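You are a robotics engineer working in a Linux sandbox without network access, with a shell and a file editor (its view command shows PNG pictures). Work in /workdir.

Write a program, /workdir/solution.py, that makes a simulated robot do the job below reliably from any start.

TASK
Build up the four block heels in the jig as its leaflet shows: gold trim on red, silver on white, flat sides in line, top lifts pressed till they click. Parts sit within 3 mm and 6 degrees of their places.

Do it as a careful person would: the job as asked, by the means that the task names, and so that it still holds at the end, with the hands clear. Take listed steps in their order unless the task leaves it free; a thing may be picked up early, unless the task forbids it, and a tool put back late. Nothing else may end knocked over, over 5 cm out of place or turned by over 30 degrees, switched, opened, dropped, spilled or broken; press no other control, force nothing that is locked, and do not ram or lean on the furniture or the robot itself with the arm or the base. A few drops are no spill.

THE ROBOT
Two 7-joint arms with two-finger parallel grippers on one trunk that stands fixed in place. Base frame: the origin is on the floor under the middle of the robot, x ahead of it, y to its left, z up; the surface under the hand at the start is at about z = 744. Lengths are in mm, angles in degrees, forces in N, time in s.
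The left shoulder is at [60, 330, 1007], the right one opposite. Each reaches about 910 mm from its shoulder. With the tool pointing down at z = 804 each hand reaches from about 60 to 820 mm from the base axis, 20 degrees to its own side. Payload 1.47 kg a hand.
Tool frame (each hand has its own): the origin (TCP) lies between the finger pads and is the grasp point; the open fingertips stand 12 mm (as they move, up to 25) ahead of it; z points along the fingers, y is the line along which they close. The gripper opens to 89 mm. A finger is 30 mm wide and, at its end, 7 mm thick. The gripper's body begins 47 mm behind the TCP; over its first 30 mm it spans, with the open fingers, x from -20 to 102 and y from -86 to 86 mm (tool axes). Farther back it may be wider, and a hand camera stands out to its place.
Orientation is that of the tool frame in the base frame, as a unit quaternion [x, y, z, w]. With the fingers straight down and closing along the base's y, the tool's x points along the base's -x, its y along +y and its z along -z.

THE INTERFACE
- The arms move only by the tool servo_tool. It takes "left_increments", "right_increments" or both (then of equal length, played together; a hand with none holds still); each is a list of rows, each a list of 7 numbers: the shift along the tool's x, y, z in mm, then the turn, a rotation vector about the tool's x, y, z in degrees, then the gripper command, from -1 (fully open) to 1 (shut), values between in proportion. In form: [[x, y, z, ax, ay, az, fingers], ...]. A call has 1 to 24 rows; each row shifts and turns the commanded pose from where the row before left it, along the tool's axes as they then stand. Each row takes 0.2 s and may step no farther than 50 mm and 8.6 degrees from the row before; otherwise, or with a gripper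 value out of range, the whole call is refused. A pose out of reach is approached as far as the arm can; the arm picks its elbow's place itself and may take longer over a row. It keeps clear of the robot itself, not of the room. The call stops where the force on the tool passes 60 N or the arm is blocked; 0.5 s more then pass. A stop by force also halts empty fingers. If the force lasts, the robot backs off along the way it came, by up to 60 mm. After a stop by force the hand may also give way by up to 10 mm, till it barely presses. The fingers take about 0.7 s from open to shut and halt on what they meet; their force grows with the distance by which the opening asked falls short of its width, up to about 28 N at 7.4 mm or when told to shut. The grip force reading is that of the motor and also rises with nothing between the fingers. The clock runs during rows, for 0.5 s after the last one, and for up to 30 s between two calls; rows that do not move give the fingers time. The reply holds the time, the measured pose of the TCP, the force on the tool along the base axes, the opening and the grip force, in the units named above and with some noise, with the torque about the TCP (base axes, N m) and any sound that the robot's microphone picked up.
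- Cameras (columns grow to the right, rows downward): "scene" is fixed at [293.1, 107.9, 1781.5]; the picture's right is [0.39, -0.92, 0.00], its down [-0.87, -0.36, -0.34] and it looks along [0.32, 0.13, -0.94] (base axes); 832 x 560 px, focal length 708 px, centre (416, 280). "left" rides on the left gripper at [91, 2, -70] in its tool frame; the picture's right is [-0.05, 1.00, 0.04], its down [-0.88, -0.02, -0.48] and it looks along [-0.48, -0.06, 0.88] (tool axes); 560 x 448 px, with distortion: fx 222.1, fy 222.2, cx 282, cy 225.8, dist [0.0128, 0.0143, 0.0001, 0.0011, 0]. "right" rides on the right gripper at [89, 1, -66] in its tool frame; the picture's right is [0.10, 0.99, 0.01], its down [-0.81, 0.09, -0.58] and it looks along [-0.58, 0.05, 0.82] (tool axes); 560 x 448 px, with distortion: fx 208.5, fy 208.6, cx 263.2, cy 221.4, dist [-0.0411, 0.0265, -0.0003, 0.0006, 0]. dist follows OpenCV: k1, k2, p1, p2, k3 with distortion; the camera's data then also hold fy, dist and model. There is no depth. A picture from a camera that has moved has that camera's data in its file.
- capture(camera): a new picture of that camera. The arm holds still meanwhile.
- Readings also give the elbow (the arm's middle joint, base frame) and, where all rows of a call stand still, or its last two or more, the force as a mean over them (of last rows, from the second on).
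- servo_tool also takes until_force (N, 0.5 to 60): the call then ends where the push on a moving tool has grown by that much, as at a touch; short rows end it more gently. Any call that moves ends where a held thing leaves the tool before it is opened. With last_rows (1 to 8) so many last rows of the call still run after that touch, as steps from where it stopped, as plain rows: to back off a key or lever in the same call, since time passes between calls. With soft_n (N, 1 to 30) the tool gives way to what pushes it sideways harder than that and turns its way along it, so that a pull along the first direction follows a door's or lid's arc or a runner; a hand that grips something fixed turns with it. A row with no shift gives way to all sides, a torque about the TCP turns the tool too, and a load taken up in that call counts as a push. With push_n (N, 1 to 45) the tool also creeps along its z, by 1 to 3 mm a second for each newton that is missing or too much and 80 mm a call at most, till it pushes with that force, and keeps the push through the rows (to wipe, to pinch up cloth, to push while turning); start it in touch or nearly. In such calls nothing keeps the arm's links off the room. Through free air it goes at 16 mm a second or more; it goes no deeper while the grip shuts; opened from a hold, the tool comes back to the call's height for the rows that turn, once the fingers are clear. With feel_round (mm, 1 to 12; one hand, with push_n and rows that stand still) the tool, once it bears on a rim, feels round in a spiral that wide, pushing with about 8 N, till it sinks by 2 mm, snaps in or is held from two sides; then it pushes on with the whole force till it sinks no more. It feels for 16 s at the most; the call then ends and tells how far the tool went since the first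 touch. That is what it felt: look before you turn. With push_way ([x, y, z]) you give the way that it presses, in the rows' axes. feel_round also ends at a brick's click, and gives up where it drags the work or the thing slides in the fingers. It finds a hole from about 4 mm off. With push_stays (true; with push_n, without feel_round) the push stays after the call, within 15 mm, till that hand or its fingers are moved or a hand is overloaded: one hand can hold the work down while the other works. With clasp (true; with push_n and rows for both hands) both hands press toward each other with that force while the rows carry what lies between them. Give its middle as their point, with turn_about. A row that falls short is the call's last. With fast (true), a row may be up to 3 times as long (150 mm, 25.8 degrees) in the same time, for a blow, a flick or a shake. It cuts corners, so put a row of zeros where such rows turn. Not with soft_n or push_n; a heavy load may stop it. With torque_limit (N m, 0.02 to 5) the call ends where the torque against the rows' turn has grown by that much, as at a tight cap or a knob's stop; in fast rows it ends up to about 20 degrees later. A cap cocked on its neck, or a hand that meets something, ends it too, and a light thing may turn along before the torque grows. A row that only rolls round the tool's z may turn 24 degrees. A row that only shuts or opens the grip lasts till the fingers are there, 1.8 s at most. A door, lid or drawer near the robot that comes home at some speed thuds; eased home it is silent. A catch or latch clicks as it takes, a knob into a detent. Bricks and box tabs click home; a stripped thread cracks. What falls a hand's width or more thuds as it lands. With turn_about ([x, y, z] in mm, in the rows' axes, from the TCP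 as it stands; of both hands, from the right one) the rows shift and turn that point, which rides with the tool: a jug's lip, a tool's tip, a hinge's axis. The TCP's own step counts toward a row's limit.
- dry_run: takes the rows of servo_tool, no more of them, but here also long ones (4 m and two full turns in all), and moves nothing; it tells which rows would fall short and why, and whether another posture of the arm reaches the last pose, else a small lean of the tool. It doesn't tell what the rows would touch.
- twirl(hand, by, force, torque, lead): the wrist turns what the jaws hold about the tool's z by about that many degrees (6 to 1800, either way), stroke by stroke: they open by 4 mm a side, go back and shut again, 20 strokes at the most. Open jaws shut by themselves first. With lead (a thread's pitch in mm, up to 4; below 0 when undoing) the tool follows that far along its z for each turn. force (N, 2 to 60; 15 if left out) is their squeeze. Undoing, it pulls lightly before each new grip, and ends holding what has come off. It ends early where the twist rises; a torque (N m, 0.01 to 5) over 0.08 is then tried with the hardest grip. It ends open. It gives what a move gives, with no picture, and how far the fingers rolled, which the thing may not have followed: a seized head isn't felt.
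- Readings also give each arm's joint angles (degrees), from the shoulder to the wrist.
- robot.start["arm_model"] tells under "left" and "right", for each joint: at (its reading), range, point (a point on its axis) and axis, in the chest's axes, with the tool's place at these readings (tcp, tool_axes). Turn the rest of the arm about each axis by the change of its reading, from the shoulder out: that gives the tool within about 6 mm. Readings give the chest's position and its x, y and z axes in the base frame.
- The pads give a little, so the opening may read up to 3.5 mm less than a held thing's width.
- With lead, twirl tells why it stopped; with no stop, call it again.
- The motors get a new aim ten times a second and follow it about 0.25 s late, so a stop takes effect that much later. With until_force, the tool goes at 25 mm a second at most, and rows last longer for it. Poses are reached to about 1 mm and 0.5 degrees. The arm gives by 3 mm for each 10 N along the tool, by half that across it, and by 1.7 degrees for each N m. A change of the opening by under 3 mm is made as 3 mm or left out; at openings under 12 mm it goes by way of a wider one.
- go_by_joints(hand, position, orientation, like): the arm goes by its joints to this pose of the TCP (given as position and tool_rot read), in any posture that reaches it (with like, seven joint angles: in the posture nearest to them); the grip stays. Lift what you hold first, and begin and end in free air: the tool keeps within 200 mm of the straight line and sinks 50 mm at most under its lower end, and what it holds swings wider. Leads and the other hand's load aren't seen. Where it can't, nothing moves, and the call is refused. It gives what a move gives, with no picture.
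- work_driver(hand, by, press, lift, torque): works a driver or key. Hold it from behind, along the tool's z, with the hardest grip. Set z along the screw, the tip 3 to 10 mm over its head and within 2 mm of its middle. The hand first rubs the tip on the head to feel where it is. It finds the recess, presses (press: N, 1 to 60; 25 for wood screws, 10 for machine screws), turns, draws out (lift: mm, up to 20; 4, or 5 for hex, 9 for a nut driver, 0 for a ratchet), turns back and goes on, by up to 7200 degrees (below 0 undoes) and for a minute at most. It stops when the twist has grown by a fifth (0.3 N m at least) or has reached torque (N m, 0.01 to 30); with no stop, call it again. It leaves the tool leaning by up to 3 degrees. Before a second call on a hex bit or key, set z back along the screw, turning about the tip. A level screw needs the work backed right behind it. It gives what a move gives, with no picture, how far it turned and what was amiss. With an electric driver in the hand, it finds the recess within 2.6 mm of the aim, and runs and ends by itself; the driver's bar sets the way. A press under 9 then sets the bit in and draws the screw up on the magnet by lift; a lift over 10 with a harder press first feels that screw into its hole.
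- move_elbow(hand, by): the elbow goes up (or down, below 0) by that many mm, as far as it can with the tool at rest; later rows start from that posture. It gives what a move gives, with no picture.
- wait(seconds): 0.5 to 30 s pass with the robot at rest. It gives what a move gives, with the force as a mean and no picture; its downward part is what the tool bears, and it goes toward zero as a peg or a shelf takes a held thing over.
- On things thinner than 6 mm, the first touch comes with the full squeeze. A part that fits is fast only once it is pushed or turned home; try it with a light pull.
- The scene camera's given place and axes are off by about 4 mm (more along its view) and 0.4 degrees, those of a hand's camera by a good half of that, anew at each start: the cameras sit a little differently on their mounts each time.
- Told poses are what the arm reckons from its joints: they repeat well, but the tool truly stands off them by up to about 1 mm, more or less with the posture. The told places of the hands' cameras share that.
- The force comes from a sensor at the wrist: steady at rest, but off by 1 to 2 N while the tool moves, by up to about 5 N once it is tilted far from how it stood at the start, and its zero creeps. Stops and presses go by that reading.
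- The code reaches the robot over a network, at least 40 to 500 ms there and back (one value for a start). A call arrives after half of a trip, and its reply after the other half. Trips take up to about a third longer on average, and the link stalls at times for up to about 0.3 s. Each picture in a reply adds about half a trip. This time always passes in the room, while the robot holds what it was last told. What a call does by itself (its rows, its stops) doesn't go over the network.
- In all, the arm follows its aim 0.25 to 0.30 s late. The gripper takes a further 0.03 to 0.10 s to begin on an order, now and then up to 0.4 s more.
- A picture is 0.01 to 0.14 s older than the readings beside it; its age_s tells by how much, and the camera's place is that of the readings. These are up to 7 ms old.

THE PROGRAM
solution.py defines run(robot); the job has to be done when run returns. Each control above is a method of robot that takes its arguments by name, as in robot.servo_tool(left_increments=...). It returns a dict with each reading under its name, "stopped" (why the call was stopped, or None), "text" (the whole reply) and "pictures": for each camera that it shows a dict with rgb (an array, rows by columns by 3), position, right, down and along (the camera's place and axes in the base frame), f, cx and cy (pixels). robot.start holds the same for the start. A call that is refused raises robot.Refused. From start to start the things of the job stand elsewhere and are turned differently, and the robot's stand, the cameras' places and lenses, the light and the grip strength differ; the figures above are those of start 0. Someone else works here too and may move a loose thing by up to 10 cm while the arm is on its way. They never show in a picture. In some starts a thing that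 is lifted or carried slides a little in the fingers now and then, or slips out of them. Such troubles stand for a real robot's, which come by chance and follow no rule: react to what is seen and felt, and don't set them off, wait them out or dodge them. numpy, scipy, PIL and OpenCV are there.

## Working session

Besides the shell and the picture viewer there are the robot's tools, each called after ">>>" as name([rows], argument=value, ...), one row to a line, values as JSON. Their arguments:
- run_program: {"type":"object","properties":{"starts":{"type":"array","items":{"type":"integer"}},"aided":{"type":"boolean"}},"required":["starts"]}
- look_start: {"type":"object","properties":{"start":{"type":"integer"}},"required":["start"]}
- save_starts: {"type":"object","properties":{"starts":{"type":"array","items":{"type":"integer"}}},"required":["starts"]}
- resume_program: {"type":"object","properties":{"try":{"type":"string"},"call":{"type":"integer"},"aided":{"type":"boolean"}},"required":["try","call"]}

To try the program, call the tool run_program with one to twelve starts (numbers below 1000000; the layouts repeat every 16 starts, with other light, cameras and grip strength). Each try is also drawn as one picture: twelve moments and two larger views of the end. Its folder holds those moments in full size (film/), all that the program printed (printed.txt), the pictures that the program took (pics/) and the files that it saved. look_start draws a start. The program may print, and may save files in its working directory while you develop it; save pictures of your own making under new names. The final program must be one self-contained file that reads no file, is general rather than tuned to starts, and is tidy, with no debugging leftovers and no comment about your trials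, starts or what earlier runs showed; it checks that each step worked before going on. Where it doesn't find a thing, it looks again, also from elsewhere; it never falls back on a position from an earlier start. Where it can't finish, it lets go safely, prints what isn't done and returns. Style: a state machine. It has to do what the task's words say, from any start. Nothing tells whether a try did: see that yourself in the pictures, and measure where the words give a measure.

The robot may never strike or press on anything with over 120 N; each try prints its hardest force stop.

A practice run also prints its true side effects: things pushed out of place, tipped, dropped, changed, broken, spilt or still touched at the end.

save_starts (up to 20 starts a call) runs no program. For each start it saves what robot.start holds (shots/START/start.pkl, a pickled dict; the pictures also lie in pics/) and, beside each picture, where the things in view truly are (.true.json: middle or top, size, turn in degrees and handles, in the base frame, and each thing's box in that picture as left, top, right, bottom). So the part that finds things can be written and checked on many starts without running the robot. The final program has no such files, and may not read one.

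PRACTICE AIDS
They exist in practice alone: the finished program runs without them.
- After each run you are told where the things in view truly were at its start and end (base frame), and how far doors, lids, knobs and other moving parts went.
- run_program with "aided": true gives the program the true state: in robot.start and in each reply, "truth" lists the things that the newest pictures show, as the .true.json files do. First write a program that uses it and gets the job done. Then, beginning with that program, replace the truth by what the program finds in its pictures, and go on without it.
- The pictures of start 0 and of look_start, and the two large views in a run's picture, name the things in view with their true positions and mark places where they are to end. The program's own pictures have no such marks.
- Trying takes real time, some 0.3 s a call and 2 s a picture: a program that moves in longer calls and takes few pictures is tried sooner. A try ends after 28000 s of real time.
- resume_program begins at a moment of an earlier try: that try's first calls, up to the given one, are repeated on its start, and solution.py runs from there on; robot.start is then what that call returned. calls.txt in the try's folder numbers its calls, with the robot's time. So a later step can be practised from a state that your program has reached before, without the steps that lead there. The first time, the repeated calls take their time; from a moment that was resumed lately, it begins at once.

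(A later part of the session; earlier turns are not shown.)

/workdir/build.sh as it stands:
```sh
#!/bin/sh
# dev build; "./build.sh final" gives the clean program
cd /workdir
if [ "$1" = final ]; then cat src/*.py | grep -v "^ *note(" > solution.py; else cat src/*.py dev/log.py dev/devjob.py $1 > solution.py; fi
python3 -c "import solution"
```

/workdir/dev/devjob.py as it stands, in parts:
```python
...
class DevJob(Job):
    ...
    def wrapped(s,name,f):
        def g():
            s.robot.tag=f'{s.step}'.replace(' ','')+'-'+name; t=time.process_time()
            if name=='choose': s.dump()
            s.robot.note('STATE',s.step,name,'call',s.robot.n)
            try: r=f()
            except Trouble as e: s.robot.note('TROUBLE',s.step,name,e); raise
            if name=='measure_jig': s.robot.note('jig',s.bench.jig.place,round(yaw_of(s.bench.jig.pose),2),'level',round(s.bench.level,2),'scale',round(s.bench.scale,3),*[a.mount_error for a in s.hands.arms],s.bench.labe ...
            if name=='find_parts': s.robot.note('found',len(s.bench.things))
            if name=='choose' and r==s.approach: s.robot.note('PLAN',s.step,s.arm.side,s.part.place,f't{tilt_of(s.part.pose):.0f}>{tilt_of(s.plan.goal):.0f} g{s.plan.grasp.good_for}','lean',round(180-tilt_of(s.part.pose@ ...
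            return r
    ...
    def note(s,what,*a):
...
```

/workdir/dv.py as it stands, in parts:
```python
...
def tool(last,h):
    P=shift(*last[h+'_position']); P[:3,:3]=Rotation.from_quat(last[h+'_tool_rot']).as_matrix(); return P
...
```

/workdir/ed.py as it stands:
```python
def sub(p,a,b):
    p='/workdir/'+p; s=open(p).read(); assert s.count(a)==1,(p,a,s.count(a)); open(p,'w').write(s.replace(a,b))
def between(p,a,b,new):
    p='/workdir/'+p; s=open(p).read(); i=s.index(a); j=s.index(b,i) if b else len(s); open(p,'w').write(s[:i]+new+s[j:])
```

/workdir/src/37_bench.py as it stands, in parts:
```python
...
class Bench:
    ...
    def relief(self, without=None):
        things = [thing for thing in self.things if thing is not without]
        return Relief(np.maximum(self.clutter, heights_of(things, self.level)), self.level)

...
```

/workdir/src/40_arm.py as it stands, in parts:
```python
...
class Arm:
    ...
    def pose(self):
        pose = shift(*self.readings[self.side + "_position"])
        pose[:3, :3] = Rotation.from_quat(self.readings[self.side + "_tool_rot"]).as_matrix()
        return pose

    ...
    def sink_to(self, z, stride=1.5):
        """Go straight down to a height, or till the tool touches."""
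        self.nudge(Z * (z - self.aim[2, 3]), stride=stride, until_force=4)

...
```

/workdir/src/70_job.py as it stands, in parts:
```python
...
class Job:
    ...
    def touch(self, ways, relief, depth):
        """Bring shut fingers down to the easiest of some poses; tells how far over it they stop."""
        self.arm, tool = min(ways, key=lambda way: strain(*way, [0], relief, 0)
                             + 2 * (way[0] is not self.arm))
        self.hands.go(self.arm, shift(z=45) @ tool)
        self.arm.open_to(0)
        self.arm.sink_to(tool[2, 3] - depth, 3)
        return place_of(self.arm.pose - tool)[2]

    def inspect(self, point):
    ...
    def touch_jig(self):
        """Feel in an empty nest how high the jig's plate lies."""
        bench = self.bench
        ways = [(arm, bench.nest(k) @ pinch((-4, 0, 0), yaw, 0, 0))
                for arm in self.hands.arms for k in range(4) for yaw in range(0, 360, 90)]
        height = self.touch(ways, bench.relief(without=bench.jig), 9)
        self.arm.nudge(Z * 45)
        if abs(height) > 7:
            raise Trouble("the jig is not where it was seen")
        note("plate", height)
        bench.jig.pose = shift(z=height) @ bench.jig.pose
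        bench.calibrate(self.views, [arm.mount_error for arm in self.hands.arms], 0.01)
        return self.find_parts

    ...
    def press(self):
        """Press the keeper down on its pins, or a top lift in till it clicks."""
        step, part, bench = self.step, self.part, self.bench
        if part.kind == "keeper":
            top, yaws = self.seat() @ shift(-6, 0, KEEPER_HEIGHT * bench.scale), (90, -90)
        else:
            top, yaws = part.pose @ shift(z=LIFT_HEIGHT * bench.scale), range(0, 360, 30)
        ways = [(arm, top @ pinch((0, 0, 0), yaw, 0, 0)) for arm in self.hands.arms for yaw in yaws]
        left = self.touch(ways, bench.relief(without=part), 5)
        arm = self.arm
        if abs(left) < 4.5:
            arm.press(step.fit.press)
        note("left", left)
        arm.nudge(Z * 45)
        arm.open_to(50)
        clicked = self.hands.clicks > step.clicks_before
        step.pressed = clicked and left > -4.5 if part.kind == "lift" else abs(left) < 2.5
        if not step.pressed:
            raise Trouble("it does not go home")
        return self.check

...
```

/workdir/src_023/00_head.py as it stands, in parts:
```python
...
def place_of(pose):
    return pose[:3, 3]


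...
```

```bash
cd /workdir && cat > /tmp/e.py <<'E'
import sys; sys.path.append('/workdir')
from ed import *
sub('src/70_job.py','"""Bring shut fingers down to the easiest of some poses; tells how far over it they stop."""','"""Lower shut fingers at the easiest of some poses till they touch; returns that pose."""')
sub('src/70_job.py','''        self.arm.sink_to(tool[2, 3] - depth, 3)
        return place_of(self.arm.pose - tool)[2]
''','''        self.arm.sink_to(tool[2, 3] - depth, 3)
        return tool
''')
sub('src/70_job.py','''        height = self.touch(ways, bench.relief(without=bench.jig), 9)
''','''        tool = self.touch(ways, bench.relief(without=bench.jig), 9)
        height = place_of(self.arm.pose - tool)[2]
''')
sub('src/70_job.py','''        left = self.touch(ways, bench.relief(without=part), 5)
        arm = self.arm
        if abs(left) < 4.5:
            arm.press(step.fit.press)
''','''        tool = self.touch(ways, bench.relief(without=part), 5)
        arm = self.arm
        if abs(place_of(arm.pose - tool)[2]) < 4.5:
            arm.press(step.fit.press)
        left = place_of(arm.pose - tool)[2]
''')
sub('dev/devjob.py',"if name=='measure_jig': s.robot.note('jig'","if name in('measure_jig','find_parts'): s.robot.note('jig'")
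E
python3 /tmp/e.py && ./build.sh && timeout 550 python3 -m dev.plantest2 2>&1 | cut -c1-130
```

```text
019_start9lift [ 750. -315.  756.]
    cost 15.1 right g0 c4.7 t36>36 lean 0 0 [ 649. -238.  756.] 8.0s
    cost 2.2 left g2 c0.3 t36>0 lean 36 0 [ 572. -105.  810.] 2.3s
019_start10trim [871. 318. 742.]
    cost 19.6 left g0 c5.2 t0>0 lean 45 45 [677. 304. 741.] 13.4s
    cost 1.2 left g2 c0.3 t0>0 lean 0 0 [584. 129. 796.] 1.6s
019_start14trim [794. 516. 748.]
    cost 16.0 left g0 c4.4 t0>0 lean 15 15 [660. 378. 748.] 3.9s
    cost 1.6 left g2 c0.3 t0>0 lean 0 0 [568. 212. 804.] 1.7s
019_start15lift [ 894. -187.  751.]
    cost inf   NONE None
018_start4keeper [653.  -1. 737.]
    cost inf   NONE ('right', [array([ 662., -190.,  766.]), array([ 662., -181.,  766.]), array([ 694., -149.,  765.])])
lift [432. 279. 753.]
    cost 13.5 left g1 c5.8 t180>87 lean 62 31 [464. 261. 762.] 3.3s
    cost 10.1 left g1 c4.3 t87>36 lean 0 50 [451. 266. 756.] 23.6s
    cost 2.7 left g2 c0.3 t36>0 lean 36 0 [575. 258. 810.] 2.7s
lift [401. 317. 753.]
    cost 21.7 left g0 c3.4 t180>180 lean 0 0 [377. 397. 753.] 11.2s
    cost 11.9 left g1 c5.8 t180>87 lean 62 31 [374. 394. 762.] 3.4s
    cost 11.1 right g1 c5.5 t87>36 lean 55 4 [454. 265. 756.] 28.7s
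    cost 2.9 left g2 c0.3 t36>0 lean 36 0 [575. 258. 810.] 2.8s
tube [448. 313. 749.]
    cost 13.5 right g2 c6.1 t90>0 lean 62 28 [575. 258. 774.] 3.5s
tube [447. 299. 749.]
    cost inf   NONE None
heel [459. 277. 768.]
    cost 16.4 left g1 c7.7 t98>0 lean 62 36 [379. 256. 745.] 28.6s
    cost 0.7 left g2 c0.3 t0>0 lean 0 0 [575. 258. 757.] 1.7s
heel [430. 323. 768.]
    cost 18.3 right g1 c10.7 t98>0 lean 62 36 [389. 259. 745.] 33.7s
    cost 1.3 left g2 c0.3 t0>0 lean 0 0 [575. 258. 757.] 1.8s
heel [415. 289. 790.]
    cost 11.3 left g1 c5.5 t180>98 lean 55 27 [401. 256. 768.] 4.3s
    cost 16.3 left g1 c8.9 t98>0 lean 62 37 [394. 256. 745.] 31.0s
    cost 0.8 left g2 c0.3 t0>0 lean 0 0 [575. 258. 757.] 1.8s
trim [410. 309. 762.]
    cost 9.9 left g1 c4.3 t90>36 lean 0 54 [408. 255. 755.] 18.0s
    cost 4.7 left g2 c1.9 t36>0 lean 20 16 [575. 258. 802.] 1.8s
```

>>> run_program(starts=[47,16,18,19,21,22,23,24,27,28], aided=true)

```text
start 47: the program ran to its end; ended at 1309 s after 681 calls; force stops 0; side effects: none; picture: runs/025_start47/film.png
truly, at the start (base frame, mm): keeper bar middle [785.0, -78.0, 747.0], turned -82.0 degrees; red block heel middle [602.0, 244.0, 762.0], turned -66.0 degrees; steel heel tube middle [791.0, 260.0, 763.0], turned 145.0 degrees; gold trim plate middle [780.0, 391.0, 744.0], turned 169.0 degrees; red block heel middle [568.0, -82.0, 762.0], turned 141.0 degrees; steel heel tube middle [775.0, 233.0, 763.0], turned -119.0 degrees; gold trim plate middle [572.0, 114.0, 744.0], turned 129.0 degrees; white block heel middle [664.0, -289.0, 762.0], turned 12.0 degrees; steel heel tube middle [759.0, 207.0, 763.0], turned -121.0 degrees; silver trim plate middle [404.0, -219.0, 744.0], turned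 -43.0 degrees; white block heel middle [432.0, 104.0, 762.0], turned -131.0 degrees; steel heel tube middle [742.0, 180.0, 763.0], turned 15.0 degrees; silver trim plate middle [644.0, -402.0, 744.0], turned 152.0 degrees; top lift middle [694.0, -232.0, 749.0], turned -22.0 degrees; top lift middle [478.0, -182.0, 749.0], turned -86.0 degrees; top lift middle [765.0, -292.0, 749.0], turned -65.0 degrees
truly, at the end (base frame, mm): keeper bar middle [642.0, -1.0, 759.0], turned -87.0 degrees; red block heel middle [669.0, 105.0, 774.0], turned -87.0 degrees; gold trim plate middle [669.0, 105.0, 800.0], turned -87.0 degrees; red block heel middle [674.0, 35.0, 774.0], turned -87.0 degrees; gold trim plate middle [674.0, 35.0, 800.0], turned -87.0 degrees; white block heel middle [680.0, -105.0, 774.0], turned -87.0 degrees; steel heel tube middle [677.0, -35.0, 786.0], turned -114.0 degrees; silver trim plate middle [678.0, -35.0, 800.0], turned -84.0 degrees; white block heel middle [677.0, -35.0, 774.0], turned -85.0 degrees; steel heel tube middle [680.0, -104.0, 786.0], turned -5.0 degrees; silver trim plate middle [681.0, -104.0, 800.0], turned -87.0 degrees; top lift middle [677.0, -35.0, 802.0], turned -87.0 degrees; top lift middle [670.0, 106.0, 802.0], turned -87.0 degrees; top lift middle [680.0, -105.0, 802.0], turned -88.0 degrees; top lift middle [674.0, 35.0, 802.0], turned -89.0 degrees
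All four heels are built up.

start 16: the program did not end by itself; ended at 81 s after 51 calls; force stops 0; side effects: none; picture: runs/025_start16/film.png
truly, at the start (base frame, mm): keeper bar middle [670.0, 244.0, 751.0], turned 92.0 degrees; red block heel middle [482.0, 646.0, 766.0], turned -3.0 degrees; steel heel tube middle [717.0, 430.0, 766.0], turned 80.0 degrees; gold trim plate middle [592.0, 77.0, 748.0], turned -15.0 degrees; red block heel middle [411.0, 283.0, 766.0], turned -102.0 degrees; steel heel tube middle [720.0, 399.0, 766.0], turned 62.0 degrees; gold trim plate middle [621.0, 546.0, 748.0], turned -161.0 degrees; white block heel middle [747.0, -125.0, 766.0], turned 95.0 degrees; steel heel tube middle [723.0, 368.0, 766.0], turned 82.0 degrees; silver trim plate middle [715.0, 562.0, 748.0], turned -31.0 degrees; white block heel middle [761.0, -49.0, 766.0], turned 6.0 degrees; steel heel tube middle [725.0, 337.0, 766.0], turned -107.0 degrees; silver trim plate middle [660.0, 6.0, 748.0], turned -119.0 degrees; top lift middle [766.0, 250.0, 760.0], turned -93.0 degrees; top lift middle [507.0, 243.0, 753.0], turned 8.0 degrees; top lift middle [396.0, 93.0, 753.0], turned -8.0 degrees
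truly, at the end (base frame, mm): keeper bar middle [670.0, 244.0, 751.0], turned 92.0 degrees; red block heel middle [482.0, 646.0, 766.0], turned -3.0 degrees; steel heel tube middle [717.0, 430.0, 766.0], turned 80.0 degrees; gold trim plate middle [592.0, 77.0, 748.0], turned -15.0 degrees; red block heel middle [411.0, 283.0, 766.0], turned -102.0 degrees; steel heel tube middle [720.0, 399.0, 766.0], turned 62.0 degrees; gold trim plate middle [621.0, 546.0, 748.0], turned -161.0 degrees; white block heel middle [747.0, -125.0, 766.0], turned 95.0 degrees; steel heel tube middle [723.0, 368.0, 766.0], turned 82.0 degrees; silver trim plate middle [715.0, 562.0, 748.0], turned -31.0 degrees; white block heel middle [761.0, -49.0, 766.0], turned 6.0 degrees; steel heel tube middle [725.0, 337.0, 766.0], turned -107.0 degrees; silver trim plate middle [660.0, 6.0, 748.0], turned -119.0 degrees; top lift middle [766.0, 250.0, 760.0], turned -93.0 degrees; top lift middle [507.0, 243.0, 753.0], turned 8.0 degrees; top lift middle [396.0, 93.0, 753.0], turned -8.0 degrees

start 18: the program ran to its end; ended at 978 s after 586 calls; force stops 0; side effects: none; picture: runs/025_start18/film.png
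truly, at the start (base frame, mm): keeper bar middle [718.0, 169.0, 738.0], turned -72.0 degrees; red block heel middle [492.0, 416.0, 755.0], turned -85.0 degrees; steel heel tube middle [751.0, 334.0, 755.0], turned 37.0 degrees; gold trim plate middle [618.0, -236.0, 735.0], turned -41.0 degrees; red block heel middle [658.0, 385.0, 755.0], turned 4.0 degrees; steel heel tube middle [756.0, 301.0, 755.0], turned 18.0 degrees; gold trim plate middle [721.0, -92.0, 735.0], turned -162.0 degrees; white block heel middle [804.0, -247.0, 755.0], turned 10.0 degrees; steel heel tube middle [761.0, 267.0, 755.0], turned -114.0 degrees; silver trim plate middle [815.0, 405.0, 735.0], turned 112.0 degrees; white block heel middle [502.0, -181.0, 755.0], turned -176.0 degrees; steel heel tube middle [766.0, 233.0, 755.0], turned -122.0 degrees; silver trim plate middle [433.0, 144.0, 735.0], turned 110.0 degrees; top lift middle [535.0, 130.0, 740.0], turned 0.0 degrees; top lift middle [816.0, 109.0, 748.0], turned -103.0 degrees; top lift middle [454.0, 33.0, 740.0], turned -116.0 degrees
truly, at the end (base frame, mm): keeper bar middle [590.0, 121.0, 751.0], turned -82.0 degrees; red block heel middle [610.0, 240.0, 768.0], turned -82.0 degrees; gold trim plate middle [619.0, 164.0, 796.0], turned -83.0 degrees; red block heel middle [620.0, 164.0, 768.0], turned -83.0 degrees; gold trim plate middle [611.0, 241.0, 796.0], turned -81.0 degrees; white block heel middle [641.0, 12.0, 768.0], turned -83.0 degrees; silver trim plate middle [632.0, 89.0, 796.0], turned -81.0 degrees; white block heel middle [631.0, 88.0, 768.0], turned -82.0 degrees; steel heel tube middle [642.0, 12.0, 781.0], turned -126.0 degrees; silver trim plate middle [642.0, 12.0, 796.0], turned -83.0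 degrees; top lift middle [611.0, 241.0, 799.0], turned -82.0 degrees; top lift middle [620.0, 164.0, 799.0], turned -84.0 degrees; top lift middle [632.0, 88.0, 799.0], turned -84.0 degrees; top lift middle [642.0, 12.0, 799.0], turned -83.0 degrees; clamp nut middle [404.0, 599.0, 741.0], turned -107.0 degrees
heel 1: the part is not where it was
All four heels are built up.

start 19: the program ran to its end; ended at 895 s after 558 calls; force stops 0; side effects: none; picture: runs/025_start19/film.png
truly, at the start (base frame, mm): keeper bar middle [702.0, 8.0, 750.0], turned -76.0 degrees; red block heel middle [550.0, -211.0, 767.0], turned -24.0 degrees; steel heel tube middle [677.0, 330.0, 767.0], turned 57.0 degrees; gold trim plate middle [689.0, 405.0, 748.0], turned -68.0 degrees; red block heel middle [597.0, 424.0, 767.0], turned 107.0 degrees; steel heel tube middle [683.0, 297.0, 767.0], turned -44.0 degrees; gold trim plate middle [436.0, 420.0, 748.0], turned -145.0 degrees; white block heel middle [513.0, 288.0, 767.0], turned 127.0 degrees; steel heel tube middle [689.0, 265.0, 767.0], turned 118.0 degrees; silver trim plate middle [438.0, -131.0, 748.0], turned -82.0 degrees; white block heel middle [591.0, -328.0, 767.0], turned -13.0 degrees; steel heel tube middle [695.0, 232.0, 767.0], turned 3.0 degrees; silver trim plate middle [645.0, -159.0, 748.0], turned 54.0 degrees; top lift middle [450.0, -4.0, 752.0], turned 65.0 degrees; top lift middle [679.0, -313.0, 752.0], turned 133.0 degrees; top lift middle [508.0, 177.0, 752.0], turned 121.0 degrees
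truly, at the end (base frame, mm): keeper bar middle [567.0, 79.0, 763.0], turned -86.0 degrees; red block heel middle [600.0, 118.0, 779.0], turned -85.0 degrees; gold trim plate middle [601.0, 117.0, 807.0], turned -85.0 degrees; red block heel middle [595.0, 192.0, 779.0], turned -87.0 degrees; gold trim plate middle [596.0, 192.0, 807.0], turned -84.0 degrees; white block heel middle [605.0, 43.0, 779.0], turned -87.0 degrees; steel heel tube middle [606.0, 43.0, 792.0], turned 171.0 degrees; silver trim plate middle [606.0, 43.0, 807.0], turned -83.0 degrees; white block heel middle [610.0, -30.0, 779.0], turned -85.0 degrees; steel heel tube middle [610.0, -30.0, 792.0], turned -46.0 degrees; silver trim plate middle [610.0, -30.0, 807.0], turned -85.0 degrees; top lift middle [601.0, 118.0, 809.0], turned -87.0 degrees; top lift middle [610.0, -30.0, 809.0], turned -85.0 degrees; top lift middle [596.0, 192.0, 809.0], turned -88.0 degrees; top lift middle [606.0, 43.0, 809.0], turned -86.0 degrees; spare glue bottle middle [297.0, 554.0, 829.0], turned 93.0 degrees
All four heels are built up.

start 21: the program did not end by itself; ended at 103 s after 49 calls; force stops 0; side effects: none; picture: runs/025_start21/film.png
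truly, at the start (base frame, mm): keeper bar middle [707.0, -72.0, 743.0], turned -98.0 degrees; red block heel middle [514.0, -232.0, 759.0], turned -106.0 degrees; steel heel tube middle [704.0, 249.0, 759.0], turned 160.0 degrees; gold trim plate middle [756.0, -306.0, 741.0], turned -172.0 degrees; red block heel middle [434.0, 73.0, 759.0], turned 72.0 degrees; steel heel tube middle [722.0, 224.0, 759.0], turned -146.0 degrees; gold trim plate middle [768.0, 342.0, 741.0], turned -42.0 degrees; white block heel middle [521.0, 266.0, 759.0], turned -57.0 degrees; steel heel tube middle [739.0, 199.0, 759.0], turned 168.0 degrees; silver trim plate middle [535.0, 360.0, 741.0], turned -121.0 degrees; white block heel middle [423.0, -139.0, 759.0], turned -172.0 degrees; steel heel tube middle [757.0, 174.0, 759.0], turned -108.0 degrees; silver trim plate middle [539.0, -348.0, 741.0], turned 64.0 degrees; top lift middle [664.0, 293.0, 745.0], turned 109.0 degrees; top lift middle [495.0, -53.0, 745.0], turned 30.0 degrees; top lift middle [659.0, -279.0, 745.0], turned 149.0 degrees
truly, at the end (base frame, mm): keeper bar middle [707.0, -72.0, 743.0], turned -98.0 degrees; red block heel middle [514.0, -232.0, 759.0], turned -106.0 degrees; gold trim plate middle [756.0, -306.0, 741.0], turned -172.0 degrees; red block heel middle [434.0, 73.0, 759.0], turned 72.0 degrees; gold trim plate middle [768.0, 342.0, 741.0], turned -42.0 degrees; white block heel middle [521.0, 266.0, 759.0], turned -57.0 degrees; steel heel tube middle [739.0, 199.0, 759.0], turned 168.0 degrees; silver trim plate middle [535.0, 360.0, 741.0], turned -121.0 degrees; white block heel middle [423.0, -139.0, 759.0], turned -172.0 degrees; steel heel tube middle [757.0, 174.0, 759.0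], turned -108.0 degrees; silver trim plate middle [539.0, -348.0, 741.0], turned 64.0 degrees; top lift middle [664.0, 293.0, 745.0], turned 109.0 degrees; top lift middle [495.0, -53.0, 745.0], turned 30.0 degrees; top lift middle [659.0, -279.0, 745.0], turned 149.0 degrees; top lift middle [800.0, -242.0, 745.0], turned -36.0 degrees; tube rack middle [730.0, 211.0, 747.0], turned -55.0 degrees

start 22: the program did not end by itself; ended at 77 s after 47 calls; force stops 0; side effects: none; picture: runs/025_start22/film.png
truly, at the start (base frame, mm): keeper bar middle [661.0, 94.0, 740.0], turned -94.0 degrees; red block heel middle [428.0, 204.0, 755.0], turned -167.0 degrees; steel heel tube middle [734.0, 200.0, 756.0], turned 133.0 degrees; gold trim plate middle [550.0, 229.0, 737.0], turned 99.0 degrees; red block heel middle [503.0, -319.0, 755.0], turned -41.0 degrees; steel heel tube middle [728.0, 170.0, 756.0], turned -19.0 degrees; gold trim plate middle [655.0, -141.0, 737.0], turned 35.0 degrees; white block heel middle [461.0, -166.0, 755.0], turned -103.0 degrees; steel heel tube middle [721.0, 139.0, 756.0], turned -35.0 degrees; silver trim plate middle [536.0, -251.0, 737.0], turned 13.0 degrees; white block heel middle [615.0, 332.0, 755.0], turned 14.0 degrees; steel heel tube middle [715.0, 109.0, 756.0], turned -131.0 degrees; silver trim plate middle [302.0, 268.0, 737.0], turned 134.0 degrees; top lift middle [734.0, -259.0, 742.0], turned 75.0 degrees; top lift middle [543.0, -161.0, 742.0], turned -33.0 degrees; top lift middle [449.0, -22.0, 742.0], turned -84.0 degrees
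truly, at the end (base frame, mm): keeper bar middle [661.0, 94.0, 740.0], turned -94.0 degrees; red block heel middle [428.0, 204.0, 755.0], turned -167.0 degrees; steel heel tube middle [734.0, 200.0, 756.0], turned 133.0 degrees; gold trim plate middle [550.0, 229.0, 737.0], turned 99.0 degrees; red block heel middle [503.0, -319.0, 755.0], turned -41.0 degrees; steel heel tube middle [728.0, 170.0, 756.0], turned -19.0 degrees; gold trim plate middle [655.0, -141.0, 737.0], turned 35.0 degrees; white block heel middle [461.0, -166.0, 755.0], turned -103.0 degrees; steel heel tube middle [721.0, 139.0, 756.0], turned -35.0 degrees; silver trim plate middle [536.0, -251.0, 737.0], turned 13.0 degrees; white block heel middle [615.0, 332.0, 755.0], turned 14.0 degrees; steel heel tube middle [715.0, 109.0, 756.0], turned -131.0 degrees; silver trim plate middle [302.0, 268.0, 737.0], turned 134.0 degrees; top lift middle [734.0, -259.0, 742.0], turned 75.0 degrees; top lift middle [543.0, -161.0, 742.0], turned -33.0 degrees; top lift middle [449.0, -22.0, 742.0], turned -84.0 degrees

start 23: the program ran to its end; ended at 874 s after 551 calls; force stops 0; side effects: none; picture: runs/025_start23/film.png
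truly, at the start (base frame, mm): keeper bar middle [694.0, -36.0, 740.0], turned -80.0 degrees; red block heel middle [406.0, -197.0, 757.0], turned 150.0 degrees; steel heel tube middle [782.0, 219.0, 757.0], turned -127.0 degrees; gold trim plate middle [451.0, 95.0, 737.0], turned -153.0 degrees; red block heel middle [746.0, 323.0, 757.0], turned -129.0 degrees; steel heel tube middle [779.0, 186.0, 757.0], turned -25.0 degrees; gold trim plate middle [691.0, -295.0, 737.0], turned 82.0 degrees; white block heel middle [470.0, -59.0, 757.0], turned -72.0 degrees; steel heel tube middle [776.0, 153.0, 757.0], turned 21.0 degrees; silver trim plate middle [480.0, -329.0, 737.0], turned -7.0 degrees; white block heel middle [446.0, 265.0, 757.0], turned 130.0 degrees; steel heel tube middle [773.0, 119.0, 757.0], turned 3.0 degrees; silver trim plate middle [653.0, 277.0, 737.0], turned 68.0 degrees; top lift middle [563.0, -236.0, 742.0], turned -42.0 degrees; top lift middle [459.0, 38.0, 742.0], turned -176.0 degrees; top lift middle [678.0, -244.0, 742.0], turned -79.0 degrees
truly, at the end (base frame, mm): keeper bar middle [566.0, -19.0, 753.0], turned -87.0 degrees; red block heel middle [600.0, 20.0, 769.0], turned -87.0 degrees; steel heel tube middle [596.0, 94.0, 782.0], turned -175.0 degrees; gold trim plate middle [596.0, 94.0, 797.0], turned -86.0 degrees; red block heel middle [596.0, 94.0, 769.0], turned -86.0 degrees; steel heel tube middle [601.0, 20.0, 782.0], turned -9.0 degrees; gold trim plate middle [601.0, 20.0, 797.0], turned -88.0 degrees; white block heel middle [608.0, -131.0, 769.0], turned -88.0 degrees; steel heel tube middle [604.0, -56.0, 782.0], turned -11.0 degrees; silver trim plate middle [608.0, -131.0, 797.0], turned -88.0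 degrees; white block heel middle [603.0, -56.0, 769.0], turned -85.0 degrees; steel heel tube middle [608.0, -131.0, 782.0], turned -6.0 degrees; silver trim plate middle [604.0, -56.0, 797.0], turned -86.0 degrees; top lift middle [601.0, 20.0, 799.0], turned -86.0 degrees; top lift middle [596.0, 94.0, 799.0], turned -87.0 degrees; top lift middle [604.0, -56.0, 799.0], turned -88.0 degrees
All four heels are built up.

start 24: the program ran to its end; ended at 1320 s after 649 calls; force stops 0; side effects: none; picture: runs/025_start24/film.png
truly, at the start (base frame, mm): keeper bar middle [686.0, 99.0, 738.0], turned -85.0 degrees; red block heel middle [476.0, -267.0, 755.0], turned -164.0 degrees; steel heel tube middle [747.0, 319.0, 755.0], turned -77.0 degrees; gold trim plate middle [805.0, 348.0, 735.0], turned 82.0 degrees; red block heel middle [463.0, 207.0, 755.0], turned 166.0 degrees; steel heel tube middle [754.0, 286.0, 755.0], turned -46.0 degrees; gold trim plate middle [614.0, -173.0, 735.0], turned -158.0 degrees; white block heel middle [488.0, -111.0, 755.0], turned -25.0 degrees; steel heel tube middle [762.0, 253.0, 755.0], turned 23.0 degrees; silver trim plate middle [724.0, -185.0, 735.0], turned -154.0 degrees; white block heel middle [373.0, 315.0, 755.0], turned -29.0 degrees; steel heel tube middle [770.0, 220.0, 755.0], turned 120.0 degrees; silver trim plate middle [704.0, 458.0, 735.0], turned 41.0 degrees; top lift middle [457.0, 86.0, 740.0], turned -17.0 degrees; top lift middle [787.0, 72.0, 748.0], turned 138.0 degrees; top lift middle [773.0, -247.0, 740.0], turned -62.0 degrees
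truly, at the end (base frame, mm): keeper bar middle [577.0, 97.0, 751.0], turned -83.0 degrees; red block heel middle [609.0, 139.0, 768.0], turned -83.0 degrees; gold trim plate middle [599.0, 216.0, 796.0], turned -83.0 degrees; red block heel middle [599.0, 216.0, 768.0], turned -83.0 degrees; gold trim plate middle [610.0, 139.0, 796.0], turned -84.0 degrees; white block heel middle [626.0, -12.0, 768.0], turned -83.0 degrees; silver trim plate middle [627.0, -12.0, 796.0], turned -83.0 degrees; white block heel middle [617.0, 64.0, 768.0], turned -86.0 degrees; steel heel tube middle [627.0, -12.0, 781.0], turned 92.0 degrees; silver trim plate middle [618.0, 64.0, 796.0], turned -82.0 degrees; top lift middle [600.0, 216.0, 798.0], turned -83.0 degrees; top lift middle [609.0, 139.0, 798.0], turned -82.0 degrees; top lift middle [627.0, -12.0, 798.0], turned -82.0 degrees; top lift middle [618.0, 64.0, 798.0], turned -83.0 degrees; spare glue bottle middle [381.0, 482.0, 817.0], turned 139.0 degrees; clamp nut middle [419.0, 602.0, 740.0], turned -86.0 degrees
All four heels are built up.

start 27: the program did not end by itself; ended at 72 s after 47 calls; force stops 0; side effects: none; picture: runs/025_start27/film.png
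truly, at the start (base frame, mm): keeper bar middle [653.0, 373.0, 753.0], turned -89.0 degrees; red block heel middle [725.0, 687.0, 768.0], turned -127.0 degrees; steel heel tube middle [736.0, 535.0, 769.0], turned -173.0 degrees; gold trim plate middle [365.0, 669.0, 750.0], turned -150.0 degrees; red block heel middle [346.0, 481.0, 768.0], turned -132.0 degrees; steel heel tube middle [729.0, 504.0, 769.0], turned 2.0 degrees; gold trim plate middle [606.0, 155.0, 750.0], turned -116.0 degrees; white block heel middle [440.0, 399.0, 768.0], turned -96.0 degrees; steel heel tube middle [722.0, 474.0, 769.0], turned -135.0 degrees; silver trim plate middle [760.0, -5.0, 750.0], turned 180.0 degrees; white block heel middle [576.0, 102.0, 768.0], turned 69.0 degrees; steel heel tube middle [715.0, 443.0, 769.0], turned -132.0 degrees; silver trim plate middle [484.0, 608.0, 750.0], turned -95.0 degrees; top lift middle [543.0, 716.0, 755.0], turned -111.0 degrees; top lift middle [675.0, 154.0, 755.0], turned -121.0 degrees; top lift middle [435.0, 197.0, 755.0], turned 4.0 degrees
truly, at the end (base frame, mm): keeper bar middle [653.0, 373.0, 753.0], turned -89.0 degrees; red block heel middle [725.0, 687.0, 768.0], turned -127.0 degrees; steel heel tube middle [736.0, 535.0, 769.0], turned -173.0 degrees; red block heel middle [346.0, 481.0, 768.0], turned -132.0 degrees; steel heel tube middle [729.0, 504.0, 769.0], turned 2.0 degrees; gold trim plate middle [606.0, 155.0, 750.0], turned -116.0 degrees; white block heel middle [440.0, 399.0, 768.0], turned -96.0 degrees; steel heel tube middle [722.0, 474.0, 769.0], turned -135.0 degrees; silver trim plate middle [760.0, -5.0, 750.0], turned 180.0 degrees; white block heel middle [576.0, 102.0, 768.0], turned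 69.0 degrees; steel heel tube middle [715.0, 443.0, 769.0], turned -132.0 degrees; silver trim plate middle [484.0, 608.0, 750.0], turned -95.0 degrees; top lift middle [543.0, 716.0, 755.0], turned -111.0 degrees; top lift middle [675.0, 154.0, 755.0], turned -121.0 degrees; top lift middle [435.0, 197.0, 755.0], turned 4.0 degrees; top lift middle [441.0, 337.0, 755.0], turned 6.0 degrees

start 28: the program did not end by itself; ended at 99 s after 51 calls; force stops 0; side effects: none; picture: runs/025_start28/film.png
truly, at the start (base frame, mm): keeper bar middle [714.0, 75.0, 746.0], turned -86.0 degrees; red block heel middle [714.0, 337.0, 762.0], turned -44.0 degrees; steel heel tube middle [765.0, 210.0, 762.0], turned 93.0 degrees; gold trim plate middle [410.0, 214.0, 744.0], turned -125.0 degrees; red block heel middle [816.0, 299.0, 762.0], turned 92.0 degrees; steel heel tube middle [772.0, 179.0, 762.0], turned 143.0 degrees; gold trim plate middle [506.0, 108.0, 744.0], turned 107.0 degrees; white block heel middle [464.0, 43.0, 762.0], turned 94.0 degrees; steel heel tube middle [779.0, 148.0, 762.0], turned -155.0 degrees; silver trim plate middle [471.0, -130.0, 744.0], turned -130.0 degrees; white block heel middle [602.0, -201.0, 762.0], turned 33.0 degrees; steel heel tube middle [785.0, 117.0, 762.0], turned 134.0 degrees; silver trim plate middle [379.0, 74.0, 744.0], turned -33.0 degrees; top lift middle [700.0, -192.0, 748.0], turned 171.0 degrees; top lift middle [461.0, 147.0, 748.0], turned 117.0 degrees; top lift middle [540.0, -86.0, 748.0], turned -103.0 degrees
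truly, at the end (base frame, mm): keeper bar middle [714.0, 75.0, 746.0], turned -86.0 degrees; red block heel middle [714.0, 337.0, 762.0], turned -44.0 degrees; steel heel tube middle [765.0, 210.0, 762.0], turned 93.0 degrees; gold trim plate middle [410.0, 214.0, 744.0], turned -125.0 degrees; red block heel middle [816.0, 299.0, 762.0], turned 92.0 degrees; steel heel tube middle [772.0, 179.0, 762.0], turned 143.0 degrees; gold trim plate middle [506.0, 108.0, 744.0], turned 107.0 degrees; white block heel middle [464.0, 43.0, 762.0], turned 94.0 degrees; steel heel tube middle [779.0, 148.0, 762.0], turned -155.0 degrees; silver trim plate middle [471.0, -130.0, 744.0], turned -130.0 degrees; white block heel middle [602.0, -201.0, 762.0], turned 33.0 degrees; steel heel tube middle [785.0, 117.0, 762.0], turned 134.0 degrees; silver trim plate middle [379.0, 74.0, 744.0], turned -33.0 degrees; top lift middle [700.0, -192.0, 748.0], turned 171.0 degrees; top lift middle [461.0, 147.0, 748.0], turned 117.0 degrees; top lift middle [540.0, -86.0, 748.0], turned -103.0 degrees
```

```bash
cd /workdir; for s in 16 21 22 27 28; do echo == $s; tail -n 3 runs/025_start$s/log.txt | cut -c1-200; cat runs/025_start$s/printed.txt; ls -la --time-style=full-iso runs/025_start$s | grep -v 'cap0' | tail -n +4 | awk '{print $5,$7,$9}'; done; free -m; cat /sys/fs/cgroup/memory.max /sys/fs/cgroup/memory.events /sys/fs/cgroup/memory.peak 2>/dev/null; df -h /workdir /tmp; dmesg 2>/dev/null | tail -5
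```

```text
== 16
# plate -0.17347877493864416
# STATE heel 1 find_parts call 51
# hue labels [1.24 1.21 0.04 0.04]
1062 00:00:00.000000000 calls.txt
4096 10:31:52.065200322 film
1570470 00:00:00.000000000 film.png
3522 10:31:26.557199390 log.txt
4096 10:31:15.923991669 pics
0 10:30:07.105844041 printed.txt
102271 10:30:06.822585858 solution.py
2910021 10:30:07.458898340 start.pkl
== 21
# plate 0.046883126551847454
# STATE heel 1 find_parts call 49
# hue labels [ 0.52  0.72 -0.1  -0.09]
1020 00:00:00.000000000 calls.txt
4096 10:32:06.317200843 film
1651572 00:00:00.000000000 film.png
3344 10:31:28.537199462 log.txt
4096 10:31:17.168518355 pics
0 10:29:54.406613848 printed.txt
102271 10:29:54.122226245 solution.py
2910036 10:29:54.724176659 start.pkl
== 22
# plate -0.6532492805237098
# STATE heel 1 find_parts call 47
# hue labels [ 0.67  0.84 -0.   -0.01]
972 00:00:00.000000000 calls.txt
4096 10:32:53.289202560 film
1630536 00:00:00.000000000 film.png
3194 10:32:09.165200947 log.txt
4096 10:32:00.228080469 pics
0 10:30:44.350027921 printed.txt
102271 10:30:44.060506159 solution.py
2910031 10:30:44.689197860 start.pkl
== 27
# plate -1.5484383302639344
# STATE heel 1 find_parts call 47
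# hue labels [ 1.24  1.18 -0.05 -0.05]
971 00:00:00.000000000 calls.txt
4096 10:31:42.601199976 film
1566166 00:00:00.000000000 film.png
3191 10:31:01.181198462 log.txt
4096 10:30:51.356712654 pics
0 10:29:48.017129339 printed.txt
102271 10:29:47.732571716 solution.py
2910026 10:29:48.384379667 start.pkl
== 28
# plate -0.3929021497129952
# STATE heel 1 find_parts call 51
# hue labels [0.66 0.7  0.07 0.07]
1061 00:00:00.000000000 calls.txt
4096 10:32:36.413201943 film
1605872 00:00:00.000000000 film.png
3529 10:31:35.157199704 log.txt
4096 10:31:20.984367218 pics
0 10:29:57.605196139 printed.txt
102271 10:29:57.320727025 solution.py
2910030 10:29:57.913098019 start.pkl
               total        used        free      shared  buff/cache   available
Mem:            3983         360        3107          13         747        3623
Swap:              0           0           0
Filesystem      Size  Used Avail Use% Mounted on
/dev/vda        252G  6.7G   75G   9% /
/dev/vda        252G  6.7G   75G   9% /
```

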